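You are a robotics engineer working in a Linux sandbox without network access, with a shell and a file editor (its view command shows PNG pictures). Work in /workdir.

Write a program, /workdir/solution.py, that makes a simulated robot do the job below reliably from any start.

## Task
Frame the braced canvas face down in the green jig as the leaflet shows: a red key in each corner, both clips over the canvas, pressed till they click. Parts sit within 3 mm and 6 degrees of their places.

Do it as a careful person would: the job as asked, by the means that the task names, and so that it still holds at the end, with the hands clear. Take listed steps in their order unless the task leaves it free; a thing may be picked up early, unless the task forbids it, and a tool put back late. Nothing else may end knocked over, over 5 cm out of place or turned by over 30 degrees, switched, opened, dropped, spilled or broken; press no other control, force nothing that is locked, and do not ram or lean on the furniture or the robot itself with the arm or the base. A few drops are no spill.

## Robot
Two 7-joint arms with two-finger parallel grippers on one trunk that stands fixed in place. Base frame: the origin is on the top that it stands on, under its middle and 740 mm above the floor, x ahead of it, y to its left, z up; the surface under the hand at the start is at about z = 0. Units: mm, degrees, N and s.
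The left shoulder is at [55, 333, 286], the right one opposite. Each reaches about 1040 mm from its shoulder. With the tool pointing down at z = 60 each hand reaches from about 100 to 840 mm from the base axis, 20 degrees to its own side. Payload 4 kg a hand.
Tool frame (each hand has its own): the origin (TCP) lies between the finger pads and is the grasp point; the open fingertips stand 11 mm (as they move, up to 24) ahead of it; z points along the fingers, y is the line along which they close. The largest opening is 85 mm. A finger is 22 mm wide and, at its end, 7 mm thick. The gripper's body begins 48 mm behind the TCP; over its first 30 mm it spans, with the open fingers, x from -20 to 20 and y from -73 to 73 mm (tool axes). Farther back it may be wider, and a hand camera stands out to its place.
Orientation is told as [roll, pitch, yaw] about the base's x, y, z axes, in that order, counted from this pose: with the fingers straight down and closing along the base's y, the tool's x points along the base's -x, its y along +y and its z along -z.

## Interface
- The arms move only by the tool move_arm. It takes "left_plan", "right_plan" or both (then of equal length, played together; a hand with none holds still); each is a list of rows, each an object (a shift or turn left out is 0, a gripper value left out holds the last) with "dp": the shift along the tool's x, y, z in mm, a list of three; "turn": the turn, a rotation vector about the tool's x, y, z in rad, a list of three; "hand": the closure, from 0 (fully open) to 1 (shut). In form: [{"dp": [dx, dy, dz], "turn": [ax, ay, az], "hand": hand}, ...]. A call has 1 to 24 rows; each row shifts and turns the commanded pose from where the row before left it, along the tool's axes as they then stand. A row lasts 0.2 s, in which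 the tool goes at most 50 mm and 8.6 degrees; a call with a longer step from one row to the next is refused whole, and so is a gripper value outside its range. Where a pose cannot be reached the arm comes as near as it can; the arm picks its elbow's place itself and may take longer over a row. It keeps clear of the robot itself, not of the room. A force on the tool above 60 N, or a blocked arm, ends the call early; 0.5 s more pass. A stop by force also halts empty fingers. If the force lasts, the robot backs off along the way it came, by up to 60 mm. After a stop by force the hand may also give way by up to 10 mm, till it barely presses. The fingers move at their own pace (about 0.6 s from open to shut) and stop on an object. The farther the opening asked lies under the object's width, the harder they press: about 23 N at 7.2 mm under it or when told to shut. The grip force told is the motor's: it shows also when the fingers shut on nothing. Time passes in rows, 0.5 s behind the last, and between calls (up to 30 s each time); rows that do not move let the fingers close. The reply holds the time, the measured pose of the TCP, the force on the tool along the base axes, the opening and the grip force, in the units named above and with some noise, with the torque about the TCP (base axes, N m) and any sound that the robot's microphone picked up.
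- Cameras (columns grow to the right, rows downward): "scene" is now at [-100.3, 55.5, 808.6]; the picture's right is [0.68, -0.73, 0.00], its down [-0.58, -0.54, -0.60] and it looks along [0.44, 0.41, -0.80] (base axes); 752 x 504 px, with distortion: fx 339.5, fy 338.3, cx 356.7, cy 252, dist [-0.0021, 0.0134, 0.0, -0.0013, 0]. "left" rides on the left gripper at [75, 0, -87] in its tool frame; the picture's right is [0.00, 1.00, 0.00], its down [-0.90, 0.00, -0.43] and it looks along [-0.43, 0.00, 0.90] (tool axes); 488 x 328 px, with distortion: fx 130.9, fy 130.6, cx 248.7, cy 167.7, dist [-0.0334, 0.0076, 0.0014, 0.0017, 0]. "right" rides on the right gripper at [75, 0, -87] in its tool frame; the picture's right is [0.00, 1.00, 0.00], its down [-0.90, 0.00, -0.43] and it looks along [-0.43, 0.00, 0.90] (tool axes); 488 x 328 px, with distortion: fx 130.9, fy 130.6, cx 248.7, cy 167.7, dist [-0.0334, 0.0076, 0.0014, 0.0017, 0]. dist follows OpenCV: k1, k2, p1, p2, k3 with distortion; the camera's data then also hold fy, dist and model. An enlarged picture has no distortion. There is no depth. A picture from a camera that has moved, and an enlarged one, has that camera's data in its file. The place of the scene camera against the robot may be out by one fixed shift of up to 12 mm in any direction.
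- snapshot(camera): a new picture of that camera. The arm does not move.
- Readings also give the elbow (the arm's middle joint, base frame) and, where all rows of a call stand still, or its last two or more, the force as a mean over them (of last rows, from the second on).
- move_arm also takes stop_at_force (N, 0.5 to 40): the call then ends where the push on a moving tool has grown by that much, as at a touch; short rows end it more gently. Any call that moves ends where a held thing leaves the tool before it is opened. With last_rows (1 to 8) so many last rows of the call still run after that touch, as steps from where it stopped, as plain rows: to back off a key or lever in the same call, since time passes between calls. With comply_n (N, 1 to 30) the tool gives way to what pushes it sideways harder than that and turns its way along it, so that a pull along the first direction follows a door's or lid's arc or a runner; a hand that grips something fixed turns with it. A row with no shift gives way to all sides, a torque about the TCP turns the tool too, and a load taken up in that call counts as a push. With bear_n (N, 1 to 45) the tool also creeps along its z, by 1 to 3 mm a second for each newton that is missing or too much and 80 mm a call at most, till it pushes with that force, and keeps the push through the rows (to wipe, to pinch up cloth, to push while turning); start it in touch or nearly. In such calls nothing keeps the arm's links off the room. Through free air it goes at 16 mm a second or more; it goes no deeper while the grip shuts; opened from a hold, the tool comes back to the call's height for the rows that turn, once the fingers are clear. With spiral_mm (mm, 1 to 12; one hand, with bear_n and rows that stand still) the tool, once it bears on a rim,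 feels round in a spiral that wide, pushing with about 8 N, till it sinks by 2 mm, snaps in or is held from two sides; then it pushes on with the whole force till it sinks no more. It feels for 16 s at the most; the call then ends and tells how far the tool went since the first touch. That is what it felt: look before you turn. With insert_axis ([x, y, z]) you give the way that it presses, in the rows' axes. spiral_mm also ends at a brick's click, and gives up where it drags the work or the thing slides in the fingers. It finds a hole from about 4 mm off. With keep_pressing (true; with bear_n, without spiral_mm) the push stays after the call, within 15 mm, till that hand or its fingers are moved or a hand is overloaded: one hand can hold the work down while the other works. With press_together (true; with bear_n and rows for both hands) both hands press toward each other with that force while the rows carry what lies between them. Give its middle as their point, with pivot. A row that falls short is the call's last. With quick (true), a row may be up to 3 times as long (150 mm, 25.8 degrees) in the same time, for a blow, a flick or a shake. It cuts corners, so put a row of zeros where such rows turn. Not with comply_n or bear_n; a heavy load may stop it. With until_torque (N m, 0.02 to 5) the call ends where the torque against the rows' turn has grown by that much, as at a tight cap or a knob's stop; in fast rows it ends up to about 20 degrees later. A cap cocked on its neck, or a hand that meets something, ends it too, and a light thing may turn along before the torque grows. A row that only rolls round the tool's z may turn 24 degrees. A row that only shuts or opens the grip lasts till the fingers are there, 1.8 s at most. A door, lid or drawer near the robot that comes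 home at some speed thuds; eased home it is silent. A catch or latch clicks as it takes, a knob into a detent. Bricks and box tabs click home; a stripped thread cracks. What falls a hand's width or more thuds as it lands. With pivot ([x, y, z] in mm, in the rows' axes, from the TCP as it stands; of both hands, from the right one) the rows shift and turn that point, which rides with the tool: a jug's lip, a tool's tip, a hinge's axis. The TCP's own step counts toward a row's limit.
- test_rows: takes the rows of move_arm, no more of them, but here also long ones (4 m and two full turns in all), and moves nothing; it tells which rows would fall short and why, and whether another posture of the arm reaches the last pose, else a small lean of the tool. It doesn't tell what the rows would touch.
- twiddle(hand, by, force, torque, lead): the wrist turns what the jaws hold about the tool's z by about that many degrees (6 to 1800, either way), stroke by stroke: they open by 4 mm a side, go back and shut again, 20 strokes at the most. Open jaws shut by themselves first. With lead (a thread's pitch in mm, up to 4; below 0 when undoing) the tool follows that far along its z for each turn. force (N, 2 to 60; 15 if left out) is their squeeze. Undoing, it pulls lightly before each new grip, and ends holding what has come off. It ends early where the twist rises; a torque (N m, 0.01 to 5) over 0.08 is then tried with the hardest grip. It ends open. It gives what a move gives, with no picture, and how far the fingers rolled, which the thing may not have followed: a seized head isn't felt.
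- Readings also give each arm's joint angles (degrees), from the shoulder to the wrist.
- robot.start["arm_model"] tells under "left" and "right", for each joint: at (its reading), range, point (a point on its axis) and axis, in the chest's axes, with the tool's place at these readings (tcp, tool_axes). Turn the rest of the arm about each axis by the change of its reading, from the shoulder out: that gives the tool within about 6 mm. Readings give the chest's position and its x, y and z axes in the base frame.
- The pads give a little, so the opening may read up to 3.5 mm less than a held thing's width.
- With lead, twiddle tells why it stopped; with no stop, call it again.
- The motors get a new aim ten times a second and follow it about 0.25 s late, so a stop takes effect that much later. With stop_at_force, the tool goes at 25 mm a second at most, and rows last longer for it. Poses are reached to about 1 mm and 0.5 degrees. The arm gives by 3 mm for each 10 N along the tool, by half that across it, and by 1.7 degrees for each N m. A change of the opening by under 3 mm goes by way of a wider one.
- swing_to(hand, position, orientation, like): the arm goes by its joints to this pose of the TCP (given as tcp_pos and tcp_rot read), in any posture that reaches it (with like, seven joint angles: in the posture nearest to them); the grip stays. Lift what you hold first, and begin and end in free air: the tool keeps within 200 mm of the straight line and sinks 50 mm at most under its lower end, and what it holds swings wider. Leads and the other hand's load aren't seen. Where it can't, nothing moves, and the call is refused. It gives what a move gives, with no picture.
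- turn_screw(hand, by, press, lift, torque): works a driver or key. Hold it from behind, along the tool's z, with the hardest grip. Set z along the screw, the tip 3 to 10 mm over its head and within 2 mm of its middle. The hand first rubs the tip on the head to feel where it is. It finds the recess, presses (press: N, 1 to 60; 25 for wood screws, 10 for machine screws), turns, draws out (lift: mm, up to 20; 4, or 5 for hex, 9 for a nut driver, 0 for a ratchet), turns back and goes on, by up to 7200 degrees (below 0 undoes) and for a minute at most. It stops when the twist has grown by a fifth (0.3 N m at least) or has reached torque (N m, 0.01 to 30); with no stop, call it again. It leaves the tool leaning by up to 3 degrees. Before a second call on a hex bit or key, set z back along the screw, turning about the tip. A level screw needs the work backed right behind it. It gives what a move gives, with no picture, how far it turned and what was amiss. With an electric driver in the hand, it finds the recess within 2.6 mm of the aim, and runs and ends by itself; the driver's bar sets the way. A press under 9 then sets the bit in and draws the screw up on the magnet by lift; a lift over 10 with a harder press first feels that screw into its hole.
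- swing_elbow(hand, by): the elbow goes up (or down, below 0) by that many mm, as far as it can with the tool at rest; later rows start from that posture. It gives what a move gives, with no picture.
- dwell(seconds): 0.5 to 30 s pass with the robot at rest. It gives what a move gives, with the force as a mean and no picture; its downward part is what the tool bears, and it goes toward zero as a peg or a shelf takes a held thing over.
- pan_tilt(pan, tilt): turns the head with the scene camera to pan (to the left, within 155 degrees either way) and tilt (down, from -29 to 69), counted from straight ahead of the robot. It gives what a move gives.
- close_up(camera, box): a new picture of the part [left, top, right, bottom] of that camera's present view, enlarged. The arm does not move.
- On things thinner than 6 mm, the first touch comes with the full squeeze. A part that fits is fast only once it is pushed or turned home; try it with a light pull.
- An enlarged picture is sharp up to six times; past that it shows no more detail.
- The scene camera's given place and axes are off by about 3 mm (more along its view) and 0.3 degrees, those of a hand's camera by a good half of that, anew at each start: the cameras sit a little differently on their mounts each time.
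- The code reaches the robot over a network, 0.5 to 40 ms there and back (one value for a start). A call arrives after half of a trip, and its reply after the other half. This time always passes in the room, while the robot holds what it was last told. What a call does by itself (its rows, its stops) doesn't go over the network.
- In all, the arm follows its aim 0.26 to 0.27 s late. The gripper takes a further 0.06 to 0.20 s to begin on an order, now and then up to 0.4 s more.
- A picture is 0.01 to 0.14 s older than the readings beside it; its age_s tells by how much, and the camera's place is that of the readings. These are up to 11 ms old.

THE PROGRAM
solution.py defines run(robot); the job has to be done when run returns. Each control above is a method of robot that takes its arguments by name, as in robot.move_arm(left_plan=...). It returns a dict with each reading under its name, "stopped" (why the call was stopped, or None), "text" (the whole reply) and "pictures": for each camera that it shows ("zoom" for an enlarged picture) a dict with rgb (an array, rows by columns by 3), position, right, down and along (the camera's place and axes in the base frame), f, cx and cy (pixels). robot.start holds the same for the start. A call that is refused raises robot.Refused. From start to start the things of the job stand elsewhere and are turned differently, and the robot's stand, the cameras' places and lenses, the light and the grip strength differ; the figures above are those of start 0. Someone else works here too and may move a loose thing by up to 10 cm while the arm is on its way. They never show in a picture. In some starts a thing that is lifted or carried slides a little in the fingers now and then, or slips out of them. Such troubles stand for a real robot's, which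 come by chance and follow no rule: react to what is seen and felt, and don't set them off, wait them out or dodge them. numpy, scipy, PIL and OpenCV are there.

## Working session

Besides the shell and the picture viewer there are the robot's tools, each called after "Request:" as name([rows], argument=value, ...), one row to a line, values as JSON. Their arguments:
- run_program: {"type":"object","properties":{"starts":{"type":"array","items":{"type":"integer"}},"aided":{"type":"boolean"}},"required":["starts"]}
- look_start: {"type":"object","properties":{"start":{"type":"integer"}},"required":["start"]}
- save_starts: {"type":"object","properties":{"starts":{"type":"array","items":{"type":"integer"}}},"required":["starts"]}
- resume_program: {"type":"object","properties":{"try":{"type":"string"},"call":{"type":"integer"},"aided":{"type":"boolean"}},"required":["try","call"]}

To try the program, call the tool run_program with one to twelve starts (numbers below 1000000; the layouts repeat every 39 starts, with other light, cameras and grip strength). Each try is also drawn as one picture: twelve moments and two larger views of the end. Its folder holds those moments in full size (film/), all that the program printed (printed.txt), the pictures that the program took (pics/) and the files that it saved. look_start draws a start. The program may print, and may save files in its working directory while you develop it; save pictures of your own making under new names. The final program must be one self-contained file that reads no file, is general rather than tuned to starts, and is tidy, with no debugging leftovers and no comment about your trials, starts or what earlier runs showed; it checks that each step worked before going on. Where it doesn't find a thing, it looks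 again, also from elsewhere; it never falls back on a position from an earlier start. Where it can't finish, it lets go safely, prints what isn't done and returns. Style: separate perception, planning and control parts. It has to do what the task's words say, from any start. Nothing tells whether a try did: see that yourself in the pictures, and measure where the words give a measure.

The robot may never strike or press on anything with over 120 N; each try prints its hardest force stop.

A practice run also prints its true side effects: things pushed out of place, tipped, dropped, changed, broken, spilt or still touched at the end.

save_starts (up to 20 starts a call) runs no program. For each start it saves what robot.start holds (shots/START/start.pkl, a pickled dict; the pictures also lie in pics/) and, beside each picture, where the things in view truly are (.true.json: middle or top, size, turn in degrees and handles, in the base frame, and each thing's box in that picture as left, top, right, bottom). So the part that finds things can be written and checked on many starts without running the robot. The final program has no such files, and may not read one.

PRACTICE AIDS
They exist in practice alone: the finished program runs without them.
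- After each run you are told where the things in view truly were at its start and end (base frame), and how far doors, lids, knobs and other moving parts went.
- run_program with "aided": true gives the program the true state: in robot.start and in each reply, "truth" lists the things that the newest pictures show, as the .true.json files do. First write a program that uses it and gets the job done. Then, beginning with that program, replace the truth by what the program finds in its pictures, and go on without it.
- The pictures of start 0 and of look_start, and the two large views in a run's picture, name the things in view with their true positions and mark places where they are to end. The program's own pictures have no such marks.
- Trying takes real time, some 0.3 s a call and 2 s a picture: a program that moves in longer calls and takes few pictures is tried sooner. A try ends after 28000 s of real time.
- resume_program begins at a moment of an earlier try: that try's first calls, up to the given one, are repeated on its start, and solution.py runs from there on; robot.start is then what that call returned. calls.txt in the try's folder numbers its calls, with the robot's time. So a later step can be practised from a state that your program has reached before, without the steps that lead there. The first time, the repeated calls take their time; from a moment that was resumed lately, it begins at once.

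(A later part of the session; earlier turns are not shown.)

```bash
cd /workdir; cat src/00_head.py src/35_world.py
```

```text
"""Frames the braced canvas in the green jig, in the order of the leaflet.

Layout of this file: geometry, part models, perception, planning, control, the job.
Lengths are in mm and angles in radians; a pose is a 4 x 4 matrix.
"""
import itertools
import re
from contextlib import suppress
from dataclasses import dataclass, replace
from functools import cached_property, lru_cache

import cv2
import numpy as np
from scipy import fft, ndimage
from scipy.optimize import linprog
from scipy.sparse.csgraph import dijkstra
from scipy.spatial import ConvexHull
from scipy.spatial.distance import cdist
from scipy.spatial.transform import Rotation

DEG = np.pi / 180
UP = np.array([0.0, 0.0, 1.0])


class Trouble(Exception):
    """A step did not work out; the message tells why."""


class Hopeless(Trouble):
    """Trying again would not help."""


# ======================================================================================
# Geometry
# ======================================================================================

def rigid(shift=(0, 0, 0), turn=(0, 0, 0)):
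    """The pose with this shift and this rotation vector."""
    pose = np.eye(4)
    pose[:3, :3] = Rotation.from_rotvec(turn).as_matrix()
    pose[:3, 3] = shift
    return pose


def flat(x, y, z=0.0, yaw=0.0):
    """A level pose."""
    return rigid((x, y, z), (0, 0, yaw))


def shifted(pose, by):
    """The pose moved along the base axes."""
    return rigid(by) @ pose


def inverse(pose):
    return np.linalg.inv(pose)


def apply(pose, points):
    return np.asarray(points, float) @ pose[:3, :3].T + pose[:3, 3]


def place_of(pose):
    return pose[:3, 3]


def yaw_of(pose):
    return np.arctan2(pose[1, 0], pose[0, 0])


def turn_of(pose):
    return Rotation.from_matrix(pose[:3, :3]).as_rotvec()


def levelled(pose, z):
    return flat(pose[0, 3], pose[1, 3], z, yaw_of(pose))


def gap_between(a, b):
    """Distance and angle between two poses."""
    return norm(place_of(a) - place_of(b)), norm(turn_of(inverse(a) @ b))


def norm(vectors):
    return np.linalg.norm(vectors, axis=-1)


def unit(vectors):
    return vectors / np.maximum(norm(vectors), 1e-9)[..., None]


def wrap(angle):
    return (angle + np.pi) % (2 * np.pi) - np.pi


def at_height(outline, z):
    return np.c_[outline, np.full(len(outline), float(z))]


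def rectangle(x0, x1, y0, y1):
    x0, x1 = sorted((x0, x1))
    y0, y1 = sorted((y0, y1))
    return np.array([(x0, y0), (x1, y0), (x1, y1), (x0, y1)], float)


def circle(radius, x=0.0, y=0.0, corners=24):
    angles = np.arange(corners) * 2 * np.pi / corners
    return np.c_[x + radius * np.cos(angles), y + radius * np.sin(angles)]


def inset(outline, by):
    """An anticlockwise outline with each side moved inward."""
    along = unit(np.roll(outline, -1, 0) - outline)
    inward = np.c_[-along[:, 1], along[:, 0]]
    before = np.roll(inward, 1, 0)
    return outline + by * (inward + before) / (1 + (inward * before).sum(1))[:, None]


def prism(outline, z0, z1):
    return np.vstack([at_height(outline, z0), at_height(outline, z1)])


class Solid:
    """A convex body, kept as the planes that bound it."""

    def __init__(self, corners, planes=None):
        self.corners = np.asarray(corners, float)
        if planes is None:
            planes = np.unique(ConvexHull(self.corners).equations.round(5), axis=0)
        self.planes = planes

    def moved(self, pose):
        return Solid(apply(pose, self.corners), self.planes @ inverse(pose))

    def grown(self, by):
        return Solid(self.corners, self.planes - [0, 0, 0, by])

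    def points(self, spacing):
        """Points on the lines between the corners."""
        points = np.vstack([np.linspace(a, b, int(norm(b - a) / spacing) + 2)
                            for a, b in itertools.combinations(self.corners, 2)])
        _, kept = np.unique(np.round(points / spacing), axis=0, return_index=True)
        return np.vstack([self.corners, points[kept]])

    def distance(self, points):
        """A lower bound of the distance to the points; below 0 inside."""
        return (points @ self.planes[:, :3].T + self.planes[:, 3]).max(-1)

    def top(self, points):
        """How high the body reaches over each point; 0 beside it."""
        roof = self.planes[self.planes[:, 2] > 0.1]
        z = (-(points[:, :2] @ roof[:, :2].T + roof[:, 3]) / roof[:, 2]).min(1)
        return np.where(self.distance(np.c_[points[:, :2], z]) < 0.01, z, 0)

    def hides(self, points, eye):
        """Whether the body stands between each point and the eye."""
        start = points @ self.planes[:, :3].T + self.planes[:, 3]
        rate = (self.planes[:, :3] @ eye + self.planes[:, 3]) - start
        rate = np.where(np.abs(rate) < 1e-9, 1e-9, rate)
        crossing = -start / rate
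        enter = np.where(rate < 0, crossing, 0).max(1)
        leave = np.where(rate > 0, crossing, 1).min(1)
        return np.maximum(enter, 0) < np.minimum(leave, 1)


class Balls:
    """A body made of balls."""

    def __init__(self, centres, radii):
        self.centres = np.asarray(centres, float)
        self.radii = np.broadcast_to(radii, len(self.centres))

    @classmethod
    def along(cls, start, end, radius):
        count = int(2 * norm(np.subtract(end, start)) / radius) + 2
        return cls(np.linspace(start, end, count), radius)

    @classmethod
    def joined(cls, bodies):
        return cls(np.vstack([body.centres for body in bodies]), np.hstack([body.radii for body in bodies]))

    def distance(self, points):
        return (cdist(points.reshape(-1, 3), self.centres) - self.radii).min(1).reshape(points.shape[:-1])

    def hides(self, points, eye):
        rays, centres = points - eye, self.centres - eye
        length = norm(rays)[:, None]
        ahead = (rays / length) @ centres.T
        nearest = ahead.clip(0, length)
        return np.any((centres ** 2).sum(1) - 2 * nearest * ahead + nearest ** 2 < self.radii ** 2, 1)


class Shape:
    """What a camera sees of a thing (edges) and what it takes up (solids)."""

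    def __init__(self, cue, period=2 * np.pi):
        self.cue = cue                      # the colour measure in which its edges show
        self.period = period                # the turn about z after which it looks the same
        self.details = []                   # (point, radius): the places worth a close look
        self.telling = 1.0                  # the share of that radius within which its edges tell it from others
        self.plan = []                      # (outline, height): what it is sought by from above
        self.edges = np.zeros((0, 4, 3))    # two ends and the normals of the two faces
        self.sharp = np.zeros(0, bool)      # shows also where it is no part of the silhouette
        self.solids = []

    def add_edges(self, a, b, normal_a, normal_b, sharp):
        rows = np.stack(np.broadcast_arrays(a, b, normal_a, normal_b), 1)
        self.edges = np.concatenate([self.edges, rows])
        self.sharp = np.r_[self.sharp, np.full(len(rows), sharp)]

    def add_mark(self, outline, z, closed=True):
        """An outline on a face that looks up."""
        ring = at_height(outline, z)
        ends = (ring, np.roll(ring, -1, 0)) if closed else (ring[:-1], ring[1:])
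        self.add_edges(*ends, UP, UP, True)

    def add_loft(self, rings, sharp_rings=(), sharp_ribs=False):
        """The edges of a body through rings of corners, each anticlockwise about the way to the next."""
        first, last = (unit(np.cross(ring, np.roll(ring, -1, 0)).sum(0)) for ring in (rings[0], rings[-1]))
        sides = [unit(np.cross(np.roll(low, -1, 0) - low, high - low)) for low, high in zip(rings, rings[1:])]
        faces = [-first] + sides + [last]
        for i, ring in enumerate(rings):
            self.add_edges(ring, np.roll(ring, -1, 0), faces[i], faces[i + 1], i in sharp_rings)
        for low, high, side in zip(rings, rings[1:], sides):
            self.add_edges(low, high, np.roll(side, 1, 0), side, sharp_ribs)

    def add_tower(self, levels, sharp_rings=()):
        """A convex body through (outline, height) levels, from the bottom up."""
        rings = [at_height(outline, z) for outline, z in levels]
        self.add_loft(rings, sharp_rings)
        self.solids.append(Solid(np.vstack(rings)))

    def toppled(self, middle, *turns):
        """The same thing as it lies after these turns, with its point `middle` over the origin."""
        pose = rigid(-np.array(middle))
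        for turn in turns:
            pose = rigid(turn=np.multiply(turn, DEG)) @ pose
        pose = shifted(pose, -self.corners_at(pose)[:, 2].min() * UP)
        shape = Shape(self.cue, self.period)
        shape.edges = np.concatenate([apply(pose, self.edges[:, :2]), self.edges[:, 2:] @ pose[:3, :3].T], 1)
        shape.sharp, shape.solids = self.sharp, self.solids_at(pose)
        shape.details = [(apply(pose, point), radius) for point, radius in self.details]
        if self.small:
            shape.plan = [(corners[ConvexHull(corners[:, :2]).vertices, :2], corners[:, 2].mean().round())
                          for corners in (solid.corners for solid in shape.solids)]
        else:
            upper = [np.linspace(a, b, int(abs(b[2] - a[2]) / 18) + 2) for a, b, *normals in shape.edges
                     if max(normal[2] for normal in normals) > 0.6 and norm(b[:2] - a[:2]) > 30]
            shape.plan = [(np.array([a[:2], b[:2]]), 5.5 * round((a[2] + b[2]) / 11))
                          for edge in upper for a, b in zip(edge, edge[1:])]
        return shape

    @cached_property
    def radius(self):
        return norm(self.corners_at(np.eye(4))[:, :2]).max()

    @property
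    def small(self):
        """Whether it has to be seen enlarged to be sure of it."""
        return self.radius < 50

    @property
    def like_turns(self):
        """The turns about z after which it looks the same."""
        return [flat(0, 0, 0, yaw) for yaw in np.arange(0, 2 * np.pi, self.period)]

    @cached_property
    def skin(self):
        """Points all over the shape, no more than a few mm apart."""
        return np.vstack([solid.points(self.radius / 10 + 2) for solid in self.solids])

    @cached_property
    def core(self):
        """Points well inside the shape, as many in each of its solids."""
        ends = [(solid.corners.mean(0), solid.corners[np.linspace(0, len(solid.corners) - 1, 8).astype(int)])
                for solid in self.solids]
        return np.vstack([middle + share * (corners - middle) for middle, corners in ends for share in (0.3, 0.6)])

    @cached_property
    def halo(self):
        """Points on the ground around the shape."""
        corners, outward = self.corners_at(np.eye(4))[:, :2], circle(7, corners=20)
        return at_height(corners[(outward @ corners.T).argmax(1)] + outward, 0)

    def gap_between(self, a, b):
        """Distance and turn between two level poses, leaving out turns after which it looks the same."""
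        repeats = 2 * np.pi / self.period
        return norm(place_of(a) - place_of(b)), abs(wrap(repeats * (yaw_of(a) - yaw_of(b)))) / repeats

    def solids_at(self, pose):
        return [solid.moved(pose) for solid in self.solids]

    def corners_at(self, pose):
        return apply(pose, np.vstack([solid.corners for solid in self.solids]))


# ======================================================================================
# Perception, part 3: what is known of the table
# ======================================================================================

TABLE_RIGHT = 680.0     # how far to the right of the jig its parts are sought
OWN_RIGHT = 440.0       # up to where nothing of other people's work lies
LOW_RIGHT = 610.0       # up to where nothing tall stands
DOUBT = 8.0             # by how much a wall or the leaflet may be nearer than it seems
TOLERANCE = (2.6, 4 * DEG)      # how far from its place a part may sit
TABLE = Solid(prism(rectangle(-3000, 3000, -3000, 3000), -100, 0))


@dataclass(eq=False)
class Part:
    kind: str
    shape: Shape            # upright or toppled
    pose: np.ndarray
    place: int = None       # which of its kind's places it has been fitted to
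    rough: bool = True      # not yet measured from near by
    wear: int = 0           # the tries at it so far, which give other parts and other grasps their turn

    @property
    def toppled(self):
        return self.shape is not SHAPES[self.kind]

    @property
    def rolled(self):
        """Whether it is a toppled moulding."""
        return self.shape in ROLLED.get(self.kind, ())

    @property
    def astray(self):
        return is_astray(self.shape, self.pose)

    def solids(self):
        return self.shape.solids_at(self.pose)


def is_astray(shape, pose):
    """Whether a part is toppled or lies on something."""
    return shape not in SHAPES.values() or pose[2, 3] > 1


def overlaps(shape, pose, bodies):
    core = apply(pose, shape.skin * [0.7, 0.5, 0] + 3 * UP)
    return any(body.distance(core).min() <= 0 for body in bodies)


def settled(shape, pose, solids):
    """How a part comes to rest on the table and the solids if it is let down over the pose."""
    level = levelled(pose, 0)
    points = shape.skin * np.r_[1 - 2.5 / np.abs(shape.skin[:, :2]).max(0), 1]
    lifts = np.max([solid.top(apply(level, points)) for solid in [TABLE, *solids]], 0) - points[:, 2]
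    if lifts.max() < 0.1:
        return level
    # The lowest plane that lifts each point enough: its height, and its slopes split by their sign.
    terms = np.c_[np.ones(len(points)), points[:, :2], -points[:, :2]]
    plane = linprog([1] + [1.5] * 4, -terms, -lifts, bounds=[(0, None)] + [(0, 0.5)] * 4).x
    along_x, along_y = np.arctan(plane[1:3] - plane[3:])
    return level @ rigid(plane[0] * UP, (along_y, -along_x, 0))


class World:
    """The jig's frame has x to the right and y toward the leaflet; the walls are square to it."""

    def __init__(self, mounts):
        self.mounts = mounts    # the robot's fixed parts
        self.jig = self.leaflet = None
        self.left = self.front = self.back = None
        self.parts = []         # those that lie somewhere

    def loose(self, kind):
        return [part for part in self.parts if part.kind == kind and part.place is None]

    def fitted(self, *kinds):
        return [part for part in self.parts if part.kind in kinds and part.place is not None]

    def missing(self, kind):
        return len(PLACES[kind]) - len(self.loose(kind)) - len(self.fitted(kind))

    def open_places(self, kind):
        return sorted(set(range(len(PLACES[kind]))) - {part.place for part in self.fitted(kind)})

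    def next_kind(self):
        return next(filter(self.open_places, PLACES), None)

    def nominal(self, kind, place):
        return self.jig @ PLACES[kind][place]

    def in_place(self, part, place):
        distance, angle = part.shape.gap_between(part.pose, self.nominal(part.kind, place))
        return distance < TOLERANCE[0] and angle < TOLERANCE[1] and not part.toppled

    def has_twin(self, kind, pose):
        """Whether a part of the kind is known to lie there already; one key may lie on another that is fitted."""
        known = self.loose(kind) if kind == "key" else self.loose(kind) + self.fitted(kind)
        return any(norm(part.pose[:2, 3] - pose[:2, 3]) < 14 for part in known)

    def carriers(self, kind, place):
        """The mouldings that a part rests on in its place."""
        point = place_of(self.nominal(kind, place))
        mouldings = self.fitted(*MOULDINGS)
        return sorted(mouldings, key=lambda part: part.solids()[0].distance(point))[:CARRIERS.get(kind, 0)]

    def seat(self, kind, place):
        """A place, moved along with the mouldings that it is on."""
        pose = self.nominal(kind, place)
        moves = [inverse(pose) @ part.pose @ inverse(self.nominal(part.kind, part.place)) @ pose
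                 for part in self.carriers(kind, place)] or [np.eye(4)]
        x, y, yaw = np.mean([(move[0, 3], move[1, 3], yaw_of(move)) for move in moves], 0)
        return pose @ flat(x, y, 0, yaw)

    def things(self, without=None, near=None, within=np.inf):
        """The solids of the jig and the parts; with `near`, of those about that point."""
        bodies = [(JIG, self.jig)] + [(part.shape, part.pose) for part in self.parts if part is not without]
        solids = [solid for shape, pose in bodies for solid in shape.solids_at(pose)]
        return [solid for solid in solids if near is None or solid.distance(near) < within]

    def crowded_out(self, shape, pose):
        """The known parts that cannot be where they were seen if a part lies at the pose."""
        return [part for part in self.parts if overlaps(shape, pose, part.solids())]

    def has_room(self, shape, pose):
        """Whether a part could lie at the pose. A large one may have pushed small loose ones aside."""
        return not overlaps(shape, pose, JIG.solids_at(self.jig) + self.fixtures()) and all(
            part.shape.small and not shape.small and part.place is None for part in self.crowded_out(shape, pose))

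    def leaflet_solids(self):
        return [] if self.leaflet is None else STANDING_LEAFLET.solids_at(self.leaflet)

    def fixtures(self):
        return self.leaflet_solids() + self.mounts

    def furniture(self):
        """The walls, the leaflet, and room on the right for other people's work and a leaflet leaning behind it."""
        def box(x0, x1, y0, y1, height, lean=0.0):
            foot, top = rectangle(x0, x1, y0, y1), rectangle(x0, x1, y0 + lean, y1)
            return Solid(np.vstack([at_height(foot, 0), at_height(top, height)])).moved(self.jig)
        far = 3000
        right = max([LOW_RIGHT] + [(inverse(self.jig) @ part.pose)[0, 3] + 110 for part in self.parts])
        bodies = self.leaflet_solids() + [box(-far, self.left, -far, far, far), box(-far, far, self.back, far, far)]
        return [body.grown(DOUBT) for body in bodies] + [box(right, far, self.front, self.back, 160),
                                                         box(right + 30, far, 60, self.back, 280, LEAFLET[1])]

    def height(self):
        """How high the jig and the parts stand."""
        return max([FRAME_TOP] + [part.shape.corners_at(part.pose)[:, 2].max() for part in self.parts])

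    def table_points(self, spacing=16.0):
        x, y = np.meshgrid(np.arange(self.left + spacing, TABLE_RIGHT, spacing),
                           np.arange(self.front + spacing, self.back, spacing))
        return apply(self.jig, np.c_[x.ravel(), y.ravel(), np.zeros(x.size)])

    def thickest(self, points, radius):
        """Which of the points make up the largest crowd; those beside the jig count most."""
        weights = np.exp(-norm((apply(inverse(self.jig), points) - (-100, -40, 0)) / (620, 300, 1)) ** 4)
        crowd = cdist(points[::len(points) // 300 + 1], points) < radius
        return crowd[np.argmax(crowd @ weights)]

    def move_all(self, change):
        """Moves what was seen so far by a level change of pose."""
        self.jig, self.leaflet = change @ self.jig, change @ self.leaflet
        for part in self.parts:
            part.pose = change @ part.pose

    def chart_over(self, points, margin, cell):
        local = apply(inverse(self.jig), points)[:, :2]
        low = np.maximum(local.min(0) - margin, (self.left, self.front))
        return Chart(self.jig, low, np.minimum(local.max(0) + margin, (TABLE_RIGHT, self.back)), cell)
```

```bash
cd /workdir; cat src/70_control.py src/75_eyes.py
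```

```text
# ======================================================================================
# Control, part 1: the arms
# ======================================================================================

ROWS_PER_CALL = 24
ROW_TURN = 7 * DEG


class Blocked(Trouble):
    """The arm met something that it should not have."""


class NoWay(Trouble):
    """There is no way to a posture, or the robot would not go it."""


class Rig:
    """The robot, with its latest readings."""

    def __init__(self, robot):
        self.robot = robot
        self.reading = robot.start
        self.arms = [Arm(self, side) for side in ("left", "right")]

    def call(self, control, **arguments):
        try:
            reply = getattr(self.robot, control)(**arguments)
        except self.robot.Refused as refusal:
            raise NoWay(f"{control} was refused: {refusal}") from None
        if "left_tcp_pos" in reply:
            self.reading = reply
        return reply

    def arm(self, side):
        return next(arm for arm in self.arms if arm.side == side)

    def other(self, arm):
        return self.arms[arm is self.arms[0]]


class Arm:
    """Moves one arm, and keeps track of the pose that it was last told to hold."""

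    def __init__(self, rig, side):
        self.rig, self.side = rig, side
        self.chain = Chain(rig.reading["arm_model"][side], rig.reading["chest position"])
        self.aim = self.pose
        self.load = None
        self.heard_click = False

    def read(self, name):
        return self.rig.reading[f"{self.side}_{name}"]

    @property
    def pose(self):
        return tool_pose(self.read("tcp_pos"), self.read("tcp_rot"))

    @property
    def posture(self):
        return np.array(self.read("joint angles")) * DEG

    @property
    def opening(self):
        return float(np.clip(self.read("grip_width"), 0, FULL_OPENING))

    @property
    def downward(self):
        """Straight down, in the tool's axes."""
        return (-UP @ self.aim[:3, :3]).tolist()

    def body(self, with_hand=True):
        return self.chain.body(self.posture, self.opening, with_hand)

    def holds(self):
        return self.opening > 5

    def tool_for(self, pose):
        """The tool pose that gives the held part this pose."""
        return pose @ inverse(self.load.in_tool)

    def swing(self, posture, pose=None):
        """Goes by the joints, which also ends more exactly than rows do."""
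        pose = self.chain.tools(posture)[0] if pose is None else pose
        reply = self.rig.call("swing_to", hand=self.side, position=place_of(pose).tolist(),
                              orientation=roll_pitch_yaw(pose), like=(posture / DEG).tolist())
        self.aim = self.pose if reply["stopped"] else pose
        if reply["stopped"]:
            raise Blocked(reply["stopped"])

    def raise_elbow(self):
        """Brings the elbow up as far as it goes; the hand stays where it is."""
        with suppress(NoWay):
            self.rig.call("swing_elbow", hand=self.side, by=200)

    def trim(self, pose):
        """Goes the last few millimetres to a pose as exactly as the arm can."""
        for _ in range(2):
            self.swing(self.chain.settle(self.posture[None], pose)[0][0], pose)
            distance, angle = gap_between(self.pose, pose)
            if distance < 0.6 and angle < 0.3 * DEG:
                break

    def play(self, rows, **options):
        reply = self.rig.call("move_arm", **{f"{self.side}_plan": rows}, **options)
        self.heard_click |= bool(re.search(r"heard:.*(snap|click)", reply["text"]))
        return reply["stopped"]

    def line(self, pose, step=20.0, touch=None, rest=1, **options):
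        """Goes straight to the pose, or till it pushes with `touch` newtons; tells whether it touched."""
        start, change = self.aim, inverse(self.aim) @ pose
        shift, turn = place_of(change), turn_of(change)
        count = int(np.ceil(max(norm(shift) / step, norm(turn) / ROW_TURN, 1)))
        rows = [{"dp": (shift @ rigid(turn=turn * i / count)[:3, :3] / count).tolist(), "turn": (turn / count).tolist()}
                for i in range(count)] + [{}] * rest
        options.update({"stop_at_force": touch} if touch else {})
        for first in range(0, len(rows), ROWS_PER_CALL):
            stopped = self.play(rows[first:first + ROWS_PER_CALL], **options)
            if stopped and "as much as was asked" in stopped:
                share = apply(inverse(start), place_of(self.pose)) @ shift / max(shift @ shift, 1e-6)
                self.aim = start @ rigid(share * shift, np.clip(share, 0, 1) * turn)
                return True
            if stopped:
                self.aim = self.pose
                raise Blocked(stopped)
        self.aim = pose
        return False

    def spiral(self, force, width):
        """Bears straight down and feels round in a spiral till the tool sinks."""
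        stopped = self.play([{}], bear_n=force, spiral_mm=width, insert_axis=self.downward)
        self.aim = self.pose
        if stopped and not self.holds():
            raise Blocked(stopped)

    def sweep(self, shift, width):
        """Shifts briskly, and opens the fingers to a width just after setting off."""
        rows = [{"dp": (shift @ self.aim[:3, :3] / 4).tolist()} for _ in range(4)] + [{}]
        rows[1]["hand"] = float(1 - width / FULL_OPENING)
        stopped = self.play(rows)
        self.aim = self.pose if stopped else shifted(self.aim, shift)
        if stopped:
            raise Blocked(stopped)

    def rise(self, by, step=15.0):
        self.line(shifted(self.aim, by * UP), step)

    def open_to(self, width):
        if abs(self.opening - width) > 1.5:
            self.play([{"hand": float(np.clip(1 - width / FULL_OPENING, 0, 1))}])

    def grip(self):
        self.play([{"hand": 1.0}, {}])
        return self.opening


# ======================================================================================
# Control, part 2: the cameras
# ======================================================================================

class Camera:
    """Takes enlarged pictures, which have no distortion."""

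    fewest = 1      # how many points of the table a picture has to be of use for

    def __init__(self, rig, world, name):
        self.rig, self.world, self.name = rig, world, name
        self.lens = rig.robot.start["pictures"][name]
        self.size = np.array(np.shape(self.lens["rgb"])[1::-1])
        self.correction = np.eye(4)

    def outlook(self):
        """What the camera would show now, without taking a picture."""
        return View(self.lens, self.pose(), self.robot_in_view() + self.world.leaflet_solids())

    def zoom(self, centre=(0, 0), times=1.0):
        half = (self.size - 0.02) / (2 * np.clip(times, 1, 6))
        centre = np.clip(centre, half + 0.005, self.size - half - 0.005)
        reply = self.rig.call("close_up", camera=self.name, box=np.r_[centre - half, centre + half].tolist())
        picture = reply["pictures"]["zoom"]
        self.note(camera_pose(picture))
        return View(picture, self.pose(), self.outlook().occluders)

    def look(self, spots):
        """Pictures, as large as can be, of those of the round spots (point, radius) that are in sight."""
        outlook, views = self.outlook(), []
        for point, radius in spots:
            ring = at_height(circle(radius, corners=12), 0)
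            core = point + np.vstack([0.6 * ring, 0.2 * ring])
            taken = any(view.contains(view.project(core)).all() for view in views)
            if not taken and outlook.sees(core, 3).mean() > 0.15:
                pixels = outlook.project(point + ring)
                views.append(self.zoom((pixels.min(0) + pixels.max(0)) / 2, (self.size / np.ptp(pixels, axis=0)).min()))
        return views

    def has_in_sight(self, shape, pose):
        """Whether a good share of one of a thing's details would show in a picture."""
        ring, outlook = at_height(circle(8, corners=12), 0), self.outlook()
        return any(outlook.sees(apply(pose, point) + ring, 3).mean() > 0.45 for point, _ in shape.details)

    def look_at(self, shape, pose, margin=0.0, middle=False):
        spots = shape.details + [((0, 0, 20), 45)] * (middle and not shape.small)
        return self.look([(apply(pose, point), radius + margin) for point, radius in spots])

    def scan(self, points, detail):
        """Pictures, at `detail` pixels per mm, of those points that the camera sees well; and which these are."""
        outlook, views = self.outlook(), []
        pixels, scale = outlook.project(points), outlook.pixels_per_mm(points)
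        times = np.minimum(detail / scale, 6)
        seen = outlook.sees(points, 4) & (6 * scale > 1) & (unit(outlook.eye - points)[:, 2] > 0.5)
        pending = np.flatnonzero(seen)
        while len(pending):
            reach = 0.46 * self.size / np.maximum(times[pending], 1)[:, None]
            first = pixels[pending[np.argmax(norm(pixels[pending] - pixels[pending].mean(0)))]]
            centres = np.all(np.abs(pixels[pending] - first) <= reach, 1)
            inside = np.all(np.abs(pixels[pending[centres], None] - pixels[pending]) <= reach[centres, None], 2)
            best = inside.sum(1).argmax()
            if inside[best].sum() >= self.fewest:
                views.append(self.zoom(pixels[pending[centres][best]], times[pending[centres][best]]))
            else:
                seen[pending[inside[best]]] = False
            pending = pending[~inside[best]]
        return views, seen


class HeadCamera(Camera):
    PAN_AXIS = np.array([-160.0, 0.0])
    fewest = 6

    def __init__(self, rig, world):
        super().__init__(rig, world, "scene")
        self.told = camera_pose(self.lens)

    def pose(self):
        return self.correction @ self.told

    def note(self, told):
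        self.told = told

    def robot_in_view(self):
        return [Balls.joined([arm.body() for arm in self.rig.arms] + [STAND])]

    def turn(self, pan, tilt):
        """Turns the head, and gives its whole view from there."""
        self.rig.call("pan_tilt", pan=float(np.clip(pan, -150, 150)), tilt=float(np.clip(tilt, 20, 68.5)))
        return self.zoom()

    def face(self, point):
        x, y = point[:2] - self.PAN_AXIS
        return self.turn(np.arctan2(y, x) / DEG, np.arctan2(self.told[2, 3] - point[2], np.hypot(x, y) - 70) / DEG)


class HandCamera(Camera):
    def __init__(self, rig, world, arm):
        super().__init__(rig, world, arm.side)
        self.arm = arm
        self.offsets = []               # of the place that pictures tell from the one the readings give
        self.told = None
        self.calibrated, self.attempts = False, 0

    def pose(self):
        if self.told and self.told[0] is self.rig.reading:
            return shifted(self.told[1], -np.median(self.offsets, 0)) @ self.correction
        return self.arm.pose @ CAMERA_MOUNT @ self.correction

    def note(self, told):
        if not self.told or self.told[0] is not self.rig.reading:
            self.offsets.append(place_of(told) - place_of(self.arm.pose @ CAMERA_MOUNT))
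        self.told = self.rig.reading, told

    def robot_in_view(self):
        solids = [solid.grown(1.0).moved(self.arm.pose) for solid in gripper_solids(round(self.arm.opening))]
        return solids + [Balls.joined([self.arm.body(False), self.rig.other(self.arm).body(), MAST])]
```

```bash
cd /workdir; cat src/77_mover.py
```

```text
# ======================================================================================
# Control, part 3: getting about, and keeping track of the table
# ======================================================================================

class Mover:
    """Takes one arm at a time where it is wanted, with the other one out of the way."""

    def __init__(self, rig, world):
        self.rig, self.world = rig, world
        self.planner = Planner(world, {arm.side: arm.chain for arm in rig.arms})
        self.resting = set()
        self.trails = {arm: [] for arm in rig.arms}     # the postures that each arm came through, the latest first

    def starts(self):
        return {arm.side: (arm.posture, 1.0 if arm in self.resting else 0.0) for arm in self.rig.arms}

    def travel(self, arm, posture):
        self.resting.discard(arm)
        for tries_left in (2, 1, 0):
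            space = Space(self.world, arm.chain, self.rig.other(arm).body(), arm.opening, arm.load)
            route = space.route(arm.posture, posture, self.trails[arm], self.planner.random, detour=tries_left < 2)
            if route is None:
                raise NoWay(f"the {arm.side} arm finds no free way")
            try:
                for waypoint in route:
                    self.trails[arm].insert(0, arm.posture)
                    arm.swing(waypoint)
                return
            except NoWay:
                if not tries_left:
                    arm.chain.refused.append(arm.chain.tools(posture)[0])
                    raise

    def rest(self, arm):
        if arm not in self.resting:
            self.travel(arm, self.planner.rest(arm.side))
            self.resting.add(arm)

    def go(self, arm, posture):
        self.rest(self.rig.other(arm))
        self.travel(arm, posture)

    def go_to_see(self, points, distance, afresh=False):
        """Brings the handier arm's camera before some points, afresh from another side; gives that arm, if any."""
        def is_new(side, posture):
            arm = self.rig.arm(side)
            return gap_between(arm.pose, arm.chain.tools(posture)[0])[1] > 50 * DEG

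        options = []
        for side, (posture, first_cost) in self.starts().items():
            options += [(first_cost + cost, side, lookout)
                        for cost, lookout, _ in self.planner.lookouts(side, points, distance, posture)
                        if not afresh or is_new(side, lookout)][:2]
        for _, side, posture in sorted(options, key=lambda option: option[0]):
            try:
                self.go(self.rig.arm(side), posture)
                return self.rig.arm(side)
            except NoWay:
                continue
        return None


class Search:
    """One search of the table, till no part of some kinds is missing."""

    def __init__(self, world, kinds, points, fallen):
        self.world, self.kinds, self.points, self.fallen = world, set(kinds), points, fallen
        self.unseen = points
        self.views = {}         # of each camera; those of two cameras do not agree well enough to be used together
        self.doubts = []        # (kind, fit) that a look from elsewhere has to settle
        self.settled = []

    def sweep(self, camera, detail=1.0):
        """Looks at what the camera can see of the rest; tells whether the search is over."""
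        world = self.world
        fresh, seen = camera.scan(self.unseen, detail)
        points, self.unseen = self.unseen[seen], self.unseen[~seen]
        views = self.views[camera] = self.views.get(camera, []) + fresh
        for kind in filter(world.missing, SHAPES if fresh else ()):
            tried, looks = [], 0
            for shape, pose in candidates(world, kind, views, points, self.fallen and kind in self.kinds):
                if not world.missing(kind) or looks == 6:
                    break
                if world.has_room(shape, pose) and not is_among(kind, pose, self.settled):
                    fit = suggested(shape, pose, views, world.things(near=place_of(pose), within=shape.radius + 40))
                    if fit and not is_among(shape, fit.pose, tried):
                        tried.append((shape, fit))
                        looks += self.identify(camera, kind, fit)
        return not any(map(world.missing, self.kinds))

    def identify(self, camera, kind, first):
        """Adds a candidate to the world if a closer look bears it out; tells whether that look was in vain."""
        world, shape, close = self.world, first.shape, []
        others = world.things(near=place_of(first.pose), within=shape.radius + 40)
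        pose = settled(shape, first.pose, others) if first.pose[2, 3] else first.pose
        shapes = sorted(LIES[kind], key=lambda other: other is not shape) if self.fallen else [shape]
        doubted = is_among(kind, pose, self.doubts)

        def new_part(views):
            fit = recognise(shapes, pose, views, others, 0.7 * shape.radius if shape.small and self.fallen else 8)
            real = (fit and is_telling(world, fit) and not is_mirage(world, fit, views)
                    and world.has_room(fit.shape, fit.pose) and not world.has_twin(kind, fit.pose))
            return Part(kind, fit.shape, fit.pose) if real else None

        part = None if shape.small else new_part(self.views[camera])
        if part is None and not (camera.name == "scene" and doubted):
            close = camera.look_at(shape, pose, 10)
            part = new_part(close)
        if part:
            pushed = world.crowded_out(part.shape, part.pose)
            world.parts = [other for other in world.parts if other not in pushed] + [part]
            self.kinds.update(other.kind for other in pushed)
            return False
        if close and shape.small and (camera.name != "scene" or not suggested(shape, pose, close, others)):
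            self.settled.append((kind, first))
        elif not doubted and (close or not shape.small):
            self.doubts.append((kind, first))
        return bool(close)

    def spots(self):
        """Crowds of points for a hand's camera to look at: likely finds, then doubts and what is unseen in turn."""
        visited = []
        for turn in itertools.count():
            doubts = [(kind, fit) for kind, fit in self.doubts if self.world.missing(kind)
                      and self.world.has_room(fit.shape, fit.pose) and not is_among(kind, fit.pose, visited)]
            kind, fit = max(doubts, key=lambda doubt: doubt[1].score, default=(None, None))
            if fit and (fit.score > LIKELY_FIT or turn % 2 or not len(self.unseen)):
                visited.append((kind, fit))
                details = apply(fit.pose, [point for point, _ in fit.shape.details])
                self.unseen = np.vstack([self.unseen, self.points[cdist(self.points, details).min(1) < 60]])
                yield details
            elif not len(self.unseen):
                return
            else:
                crowd = self.unseen[self.world.thickest(self.unseen, 130)]
                yield crowd
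                left = cdist(self.unseen, crowd).min(1) == 0
                if left.sum() > 0.8 * len(crowd):
                    self.unseen = self.unseen[~left]


def is_among(name, pose, known):
    """Whether one of the known (name, fit) lies at about this pose."""
    def is_like(fit):
        offset = place_of(pose) - place_of(fit.pose)
        return (norm(offset[:2]) < 12 and abs(offset[2]) < 4
                and (fit.shape.small or fit.shape.gap_between(pose, fit.pose)[1] < 15 * DEG))
    return any(is_like(fit) for other, fit in known if other == name)


class Watcher:
    """Finds and measures things, and keeps the world up to date."""

    def __init__(self, rig, world, mover):
        self.rig, self.world, self.mover = rig, world, mover
        self.head = HeadCamera(rig, world)
        self.cameras = {arm: HandCamera(rig, world, arm) for arm in rig.arms}
        self.once_lost = set()      # the kinds of which a part may lie anyhow

    def wide_views(self):
        """Whole views of the head camera: as it stands, then with the elbows out of the way and from side to side."""
        yield self.head.zoom()
        for arm in self.rig.arms:
            arm.raise_elbow()
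        yield self.head.zoom() if self.world.jig is None else self.head.face(apply(self.world.jig, (0, 200, 0)))
        for pan in (0, 35, -35):
            yield self.head.turn(pan, 55)

    def survey_room(self):
        """Finds the jig, the leaflet and the borders of the table before any hand moves."""
        world = self.world
        for view in self.wide_views():
            guess = guess_jig(view)
            jig = find_jig(guess, self.head.look([(place_of(guess), JIG.radius)]))
            if jig is not None:
                self.head.correction = shifted(self.head.correction, -jig[2, 3] * UP)
                world.jig, view.pose = levelled(jig, 0), self.head.pose()
                world.leaflet = find_leaflet(world.jig, view)
            if world.leaflet is not None:
                break
        else:
            raise Trouble(f"the {'jig' if world.jig is None else 'leaflet'} is not in sight")
        view.occluders += world.leaflet_solids()
        for name, heading, nearest, farthest, along in BORDERS:
            distance = find_border(world.jig, [view], heading, nearest, farthest, along)
            if distance is None:
                other = self.head.face(apply(world.jig @ flat(0, 0, 0, heading), (nearest, 0, 0)))
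                distance = find_border(world.jig, [view, other], heading, nearest, farthest, along) or nearest
            setattr(world, name, distance if name == "back" else -distance)

    def calibrate(self, arm):
        """Finds how a hand's camera sits on its mount by looking at the jig from three sides."""
        world, camera = self.world, self.cameras[arm]
        points = [apply(world.jig, np.multiply(point, (0.6, 0.6, 1))) for point, _ in JIG.details]
        point = min(points, key=lambda point: abs(norm(point[:2] - arm.chain.shoulder[:2]) - 470))
        others = [solid for part in world.parts for solid in part.solids()]
        views, yaws, pose = [], [], world.jig
        for _ in range(3):
            lookouts = self.mover.planner.lookouts(arm.side, point, 205, arm.posture)
            fresh = [(posture, yaw) for _, posture, yaw in lookouts
                     if all(abs(wrap(yaw - used)) > 80 * DEG for used in yaws)]
            if not fresh:
                break
            posture, yaw = fresh[0]
            self.mover.go(arm, posture)
            yaws.append(yaw)
            if not views:
                pose = locate(JIG, pose, [camera.zoom(camera.size / 2, 1.6)], 28, 3 * DEG, others).pose
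            views += camera.look_at(JIG, pose)
        correction, fit = fit_mount(JIG, pose, views, others)
        camera.attempts += 1
        if len(yaws) < 2 or fit.score < (PLAIN_FIT if camera.attempts < 3 else GOOD_FIT):
            raise Trouble(f"the {arm.side} hand's camera does not make out the jig")
        camera.correction = camera.correction @ correction
        if not any(camera.calibrated for camera in self.cameras.values()):
            change = fit.pose @ inverse(world.jig)
            world.move_all(change)
            self.head.correction = change @ self.head.correction
        camera.calibrated = True

    def search(self, kinds, points, fallen=True, by_head=True):
        """Looks over these points of the table, from the head and then from the hands; tells whether that did."""
        world = self.world
        bare = np.all([body.distance(points + 5 * UP) > 5 for body in world.fixtures()], 0)
        search = Search(world, kinds, points[bare], fallen)
        if any(map(search.sweep, self.cameras_at_hand())):
            return True
        if by_head and len(search.unseen):
            self.head.face(search.unseen[world.thickest(search.unseen, 500)].mean(0))
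            if search.sweep(self.head):
                return True
            for arm in self.rig.arms:
                self.mover.rest(arm)
            outside = search.unseen
            for _ in range(3):
                if search.sweep(self.head):
                    return True
                outlook = self.head.outlook()
                outside = outside[~outlook.contains(outlook.project(outside), 4)]
                if len(outside) < 6:
                    break
                self.head.face(outside[world.thickest(outside, 500)].mean(0))
        self.calibrate_one()
        for spot in itertools.islice(search.spots(), 8 if by_head else 20):
            arm = self.mover.go_to_see(spot, 320)
            if arm and search.sweep(self.cameras[arm]):
                return True
        return False

    def search_closely(self, kind, points):
        """Looks over the same points from one place after another; tells whether that did."""
        return len(points) and any(Search(self.world, [kind], points, True).sweep(camera, 1.8)
                                   for camera in self.cameras_on(points))

    def calibrate_one(self):
        """The first hand's camera to be calibrated also tells where the jig is exactly."""
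        def awkwardness(arm):
            return abs(norm(self.world.jig[:2, 3] - arm.chain.shoulder[:2]) - 430)
        if not any(camera.calibrated for camera in self.cameras.values()):
            self.calibrate(min(self.rig.arms, key=awkwardness))

    def cameras_at_hand(self):
        return [camera for arm, camera in self.cameras.items() if camera.calibrated and arm.pose[2, 3] < 300]

    def cameras_on(self, points):
        """Cameras that look at some points from one place after another."""
        yield from self.cameras_at_hand()
        for distance in (190, 260):
            arm = self.mover.go_to_see(points, distance, afresh=True)
            yield from [self.cameras[arm]] if arm else []
        for arm in self.rig.arms:
            self.mover.rest(arm)
        self.head.face(points.mean(0))
        yield self.head

    def find(self, kind, near=None):
        """Searches about the spot where a part was lost, then the whole table, its places, and all from near by."""
        points = self.world.table_points()
        if near is not None:
            self.once_lost.add(kind)
            away = norm(points[:, :2] - near[:2])
            found = (SHAPES[kind].small and self.search_closely(kind, points[away < 110])
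                     or self.search([kind], points[away < 260]))
        else:
            found = kind not in self.once_lost and self.search([kind], points, fallen=False)
        found = (found or self.search([kind], points) or self.find_in_place(kind)
                 or self.search([kind], points, by_head=False))
        for part, place in itertools.product(self.world.loose(kind), self.world.open_places(kind)):
            if self.world.in_place(part, place):
                part.place = place
        return found

    def find_again(self, lost):
        """Searches for a part that was lost; if it turns up at the very same spot, the tries at it still count."""
        self.find(lost.kind, place_of(lost.pose))
        for part in self.world.loose(lost.kind):
            if gap_between(part.pose, lost.pose)[0] < 10:
                part.wear = lost.wear

    def find_in_place(self, kind):
        """Looks whether missing parts have fallen right into their places."""
        for place in self.world.open_places(kind):
            part = Part(kind, SHAPES[kind], self.world.seat(kind, place), place)
            if self.world.missing(kind) and self.inspect(part):
                self.world.parts.append(replace(part, place=None))
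        return not self.world.missing(kind)

    def measure(self, camera, part):
        """Measures a part from where a camera is; tells whether it shows the part."""
        reach = 16.0 if part.rough else 6.0
        others = self.world.things(part, place_of(part.pose), part.shape.radius + 40)
        shapes = sorted(LIES[part.kind], key=lambda shape: shape is not part.shape)
        views = camera.look_at(part.shape, part.pose, reach - 6, middle=True)
        fit = recognise(shapes if part.place is None else shapes[:1], part.pose, views, others, reach)
        if fit is None or part.place is None and is_mirage(self.world, fit, views, part):
            return False
        part.shape, part.pose, part.rough = fit.shape, fit.pose, False
        return True

    def shows(self, camera, part):
        """Whether a camera shows a part where it should be."""
        if part.kind == "key" and part.place is not None:
            return shows_key(part.pose, camera.look_at(part.shape, part.pose))
        return self.measure(camera, part)

    def inspect(self, part):
        """Whether a part is to be seen where it should be, if need be from elsewhere."""
        details = apply(part.pose, [point for point, _ in part.shape.details])
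        return any(self.shows(camera, part) for camera in self.cameras_on(details))

    def measure_load(self, arm):
        """Measures the part in the fingers, if it is in sight; tells whether nothing speaks against its pose."""
        load, shape = arm.load, arm.load.part.shape
        views = self.cameras[arm].look_at(shape, arm.pose @ load.in_tool, middle=True)
        if not Fit.judged(shape, arm.pose @ load.in_tool, views).detail_scores:
            return True
        fit = fit_in_hand(load, arm.pose, views)
        plain = min([fit.score] + fit.detail_scores) > FAIR_FIT
        if plain:
            load.in_tool = inverse(arm.pose) @ fit.pose
        return plain

    def measure_frame(self, arm, corners=QUADRANTS):
        """Measures the mouldings in the jig at some corners; gives the pictures."""
        world, camera = self.world, self.cameras[arm]
        mitres = apply(world.jig, at_height(np.multiply(corners, np.subtract(FRAME_HALF, 20)), FRAME_TOP))
        views = camera.look([(mitre, 40) for mitre in mitres])
        held = arm.load.part.shape.solids_at(arm.pose @ arm.load.in_tool) if arm.load else []
        for part in world.fitted(*MOULDINGS):
            others = world.things(part) + held
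            pose = vote(part.shape, world.nominal(part.kind, part.place), views, 2.5, [0], others)
            fit = refine(part.shape, pose, views, others, slack=(1.0, 1.0, 0.002))
            if fit.score > GOOD_FIT and fit.detail_scores:
                part.pose = fit.pose
        return views
```

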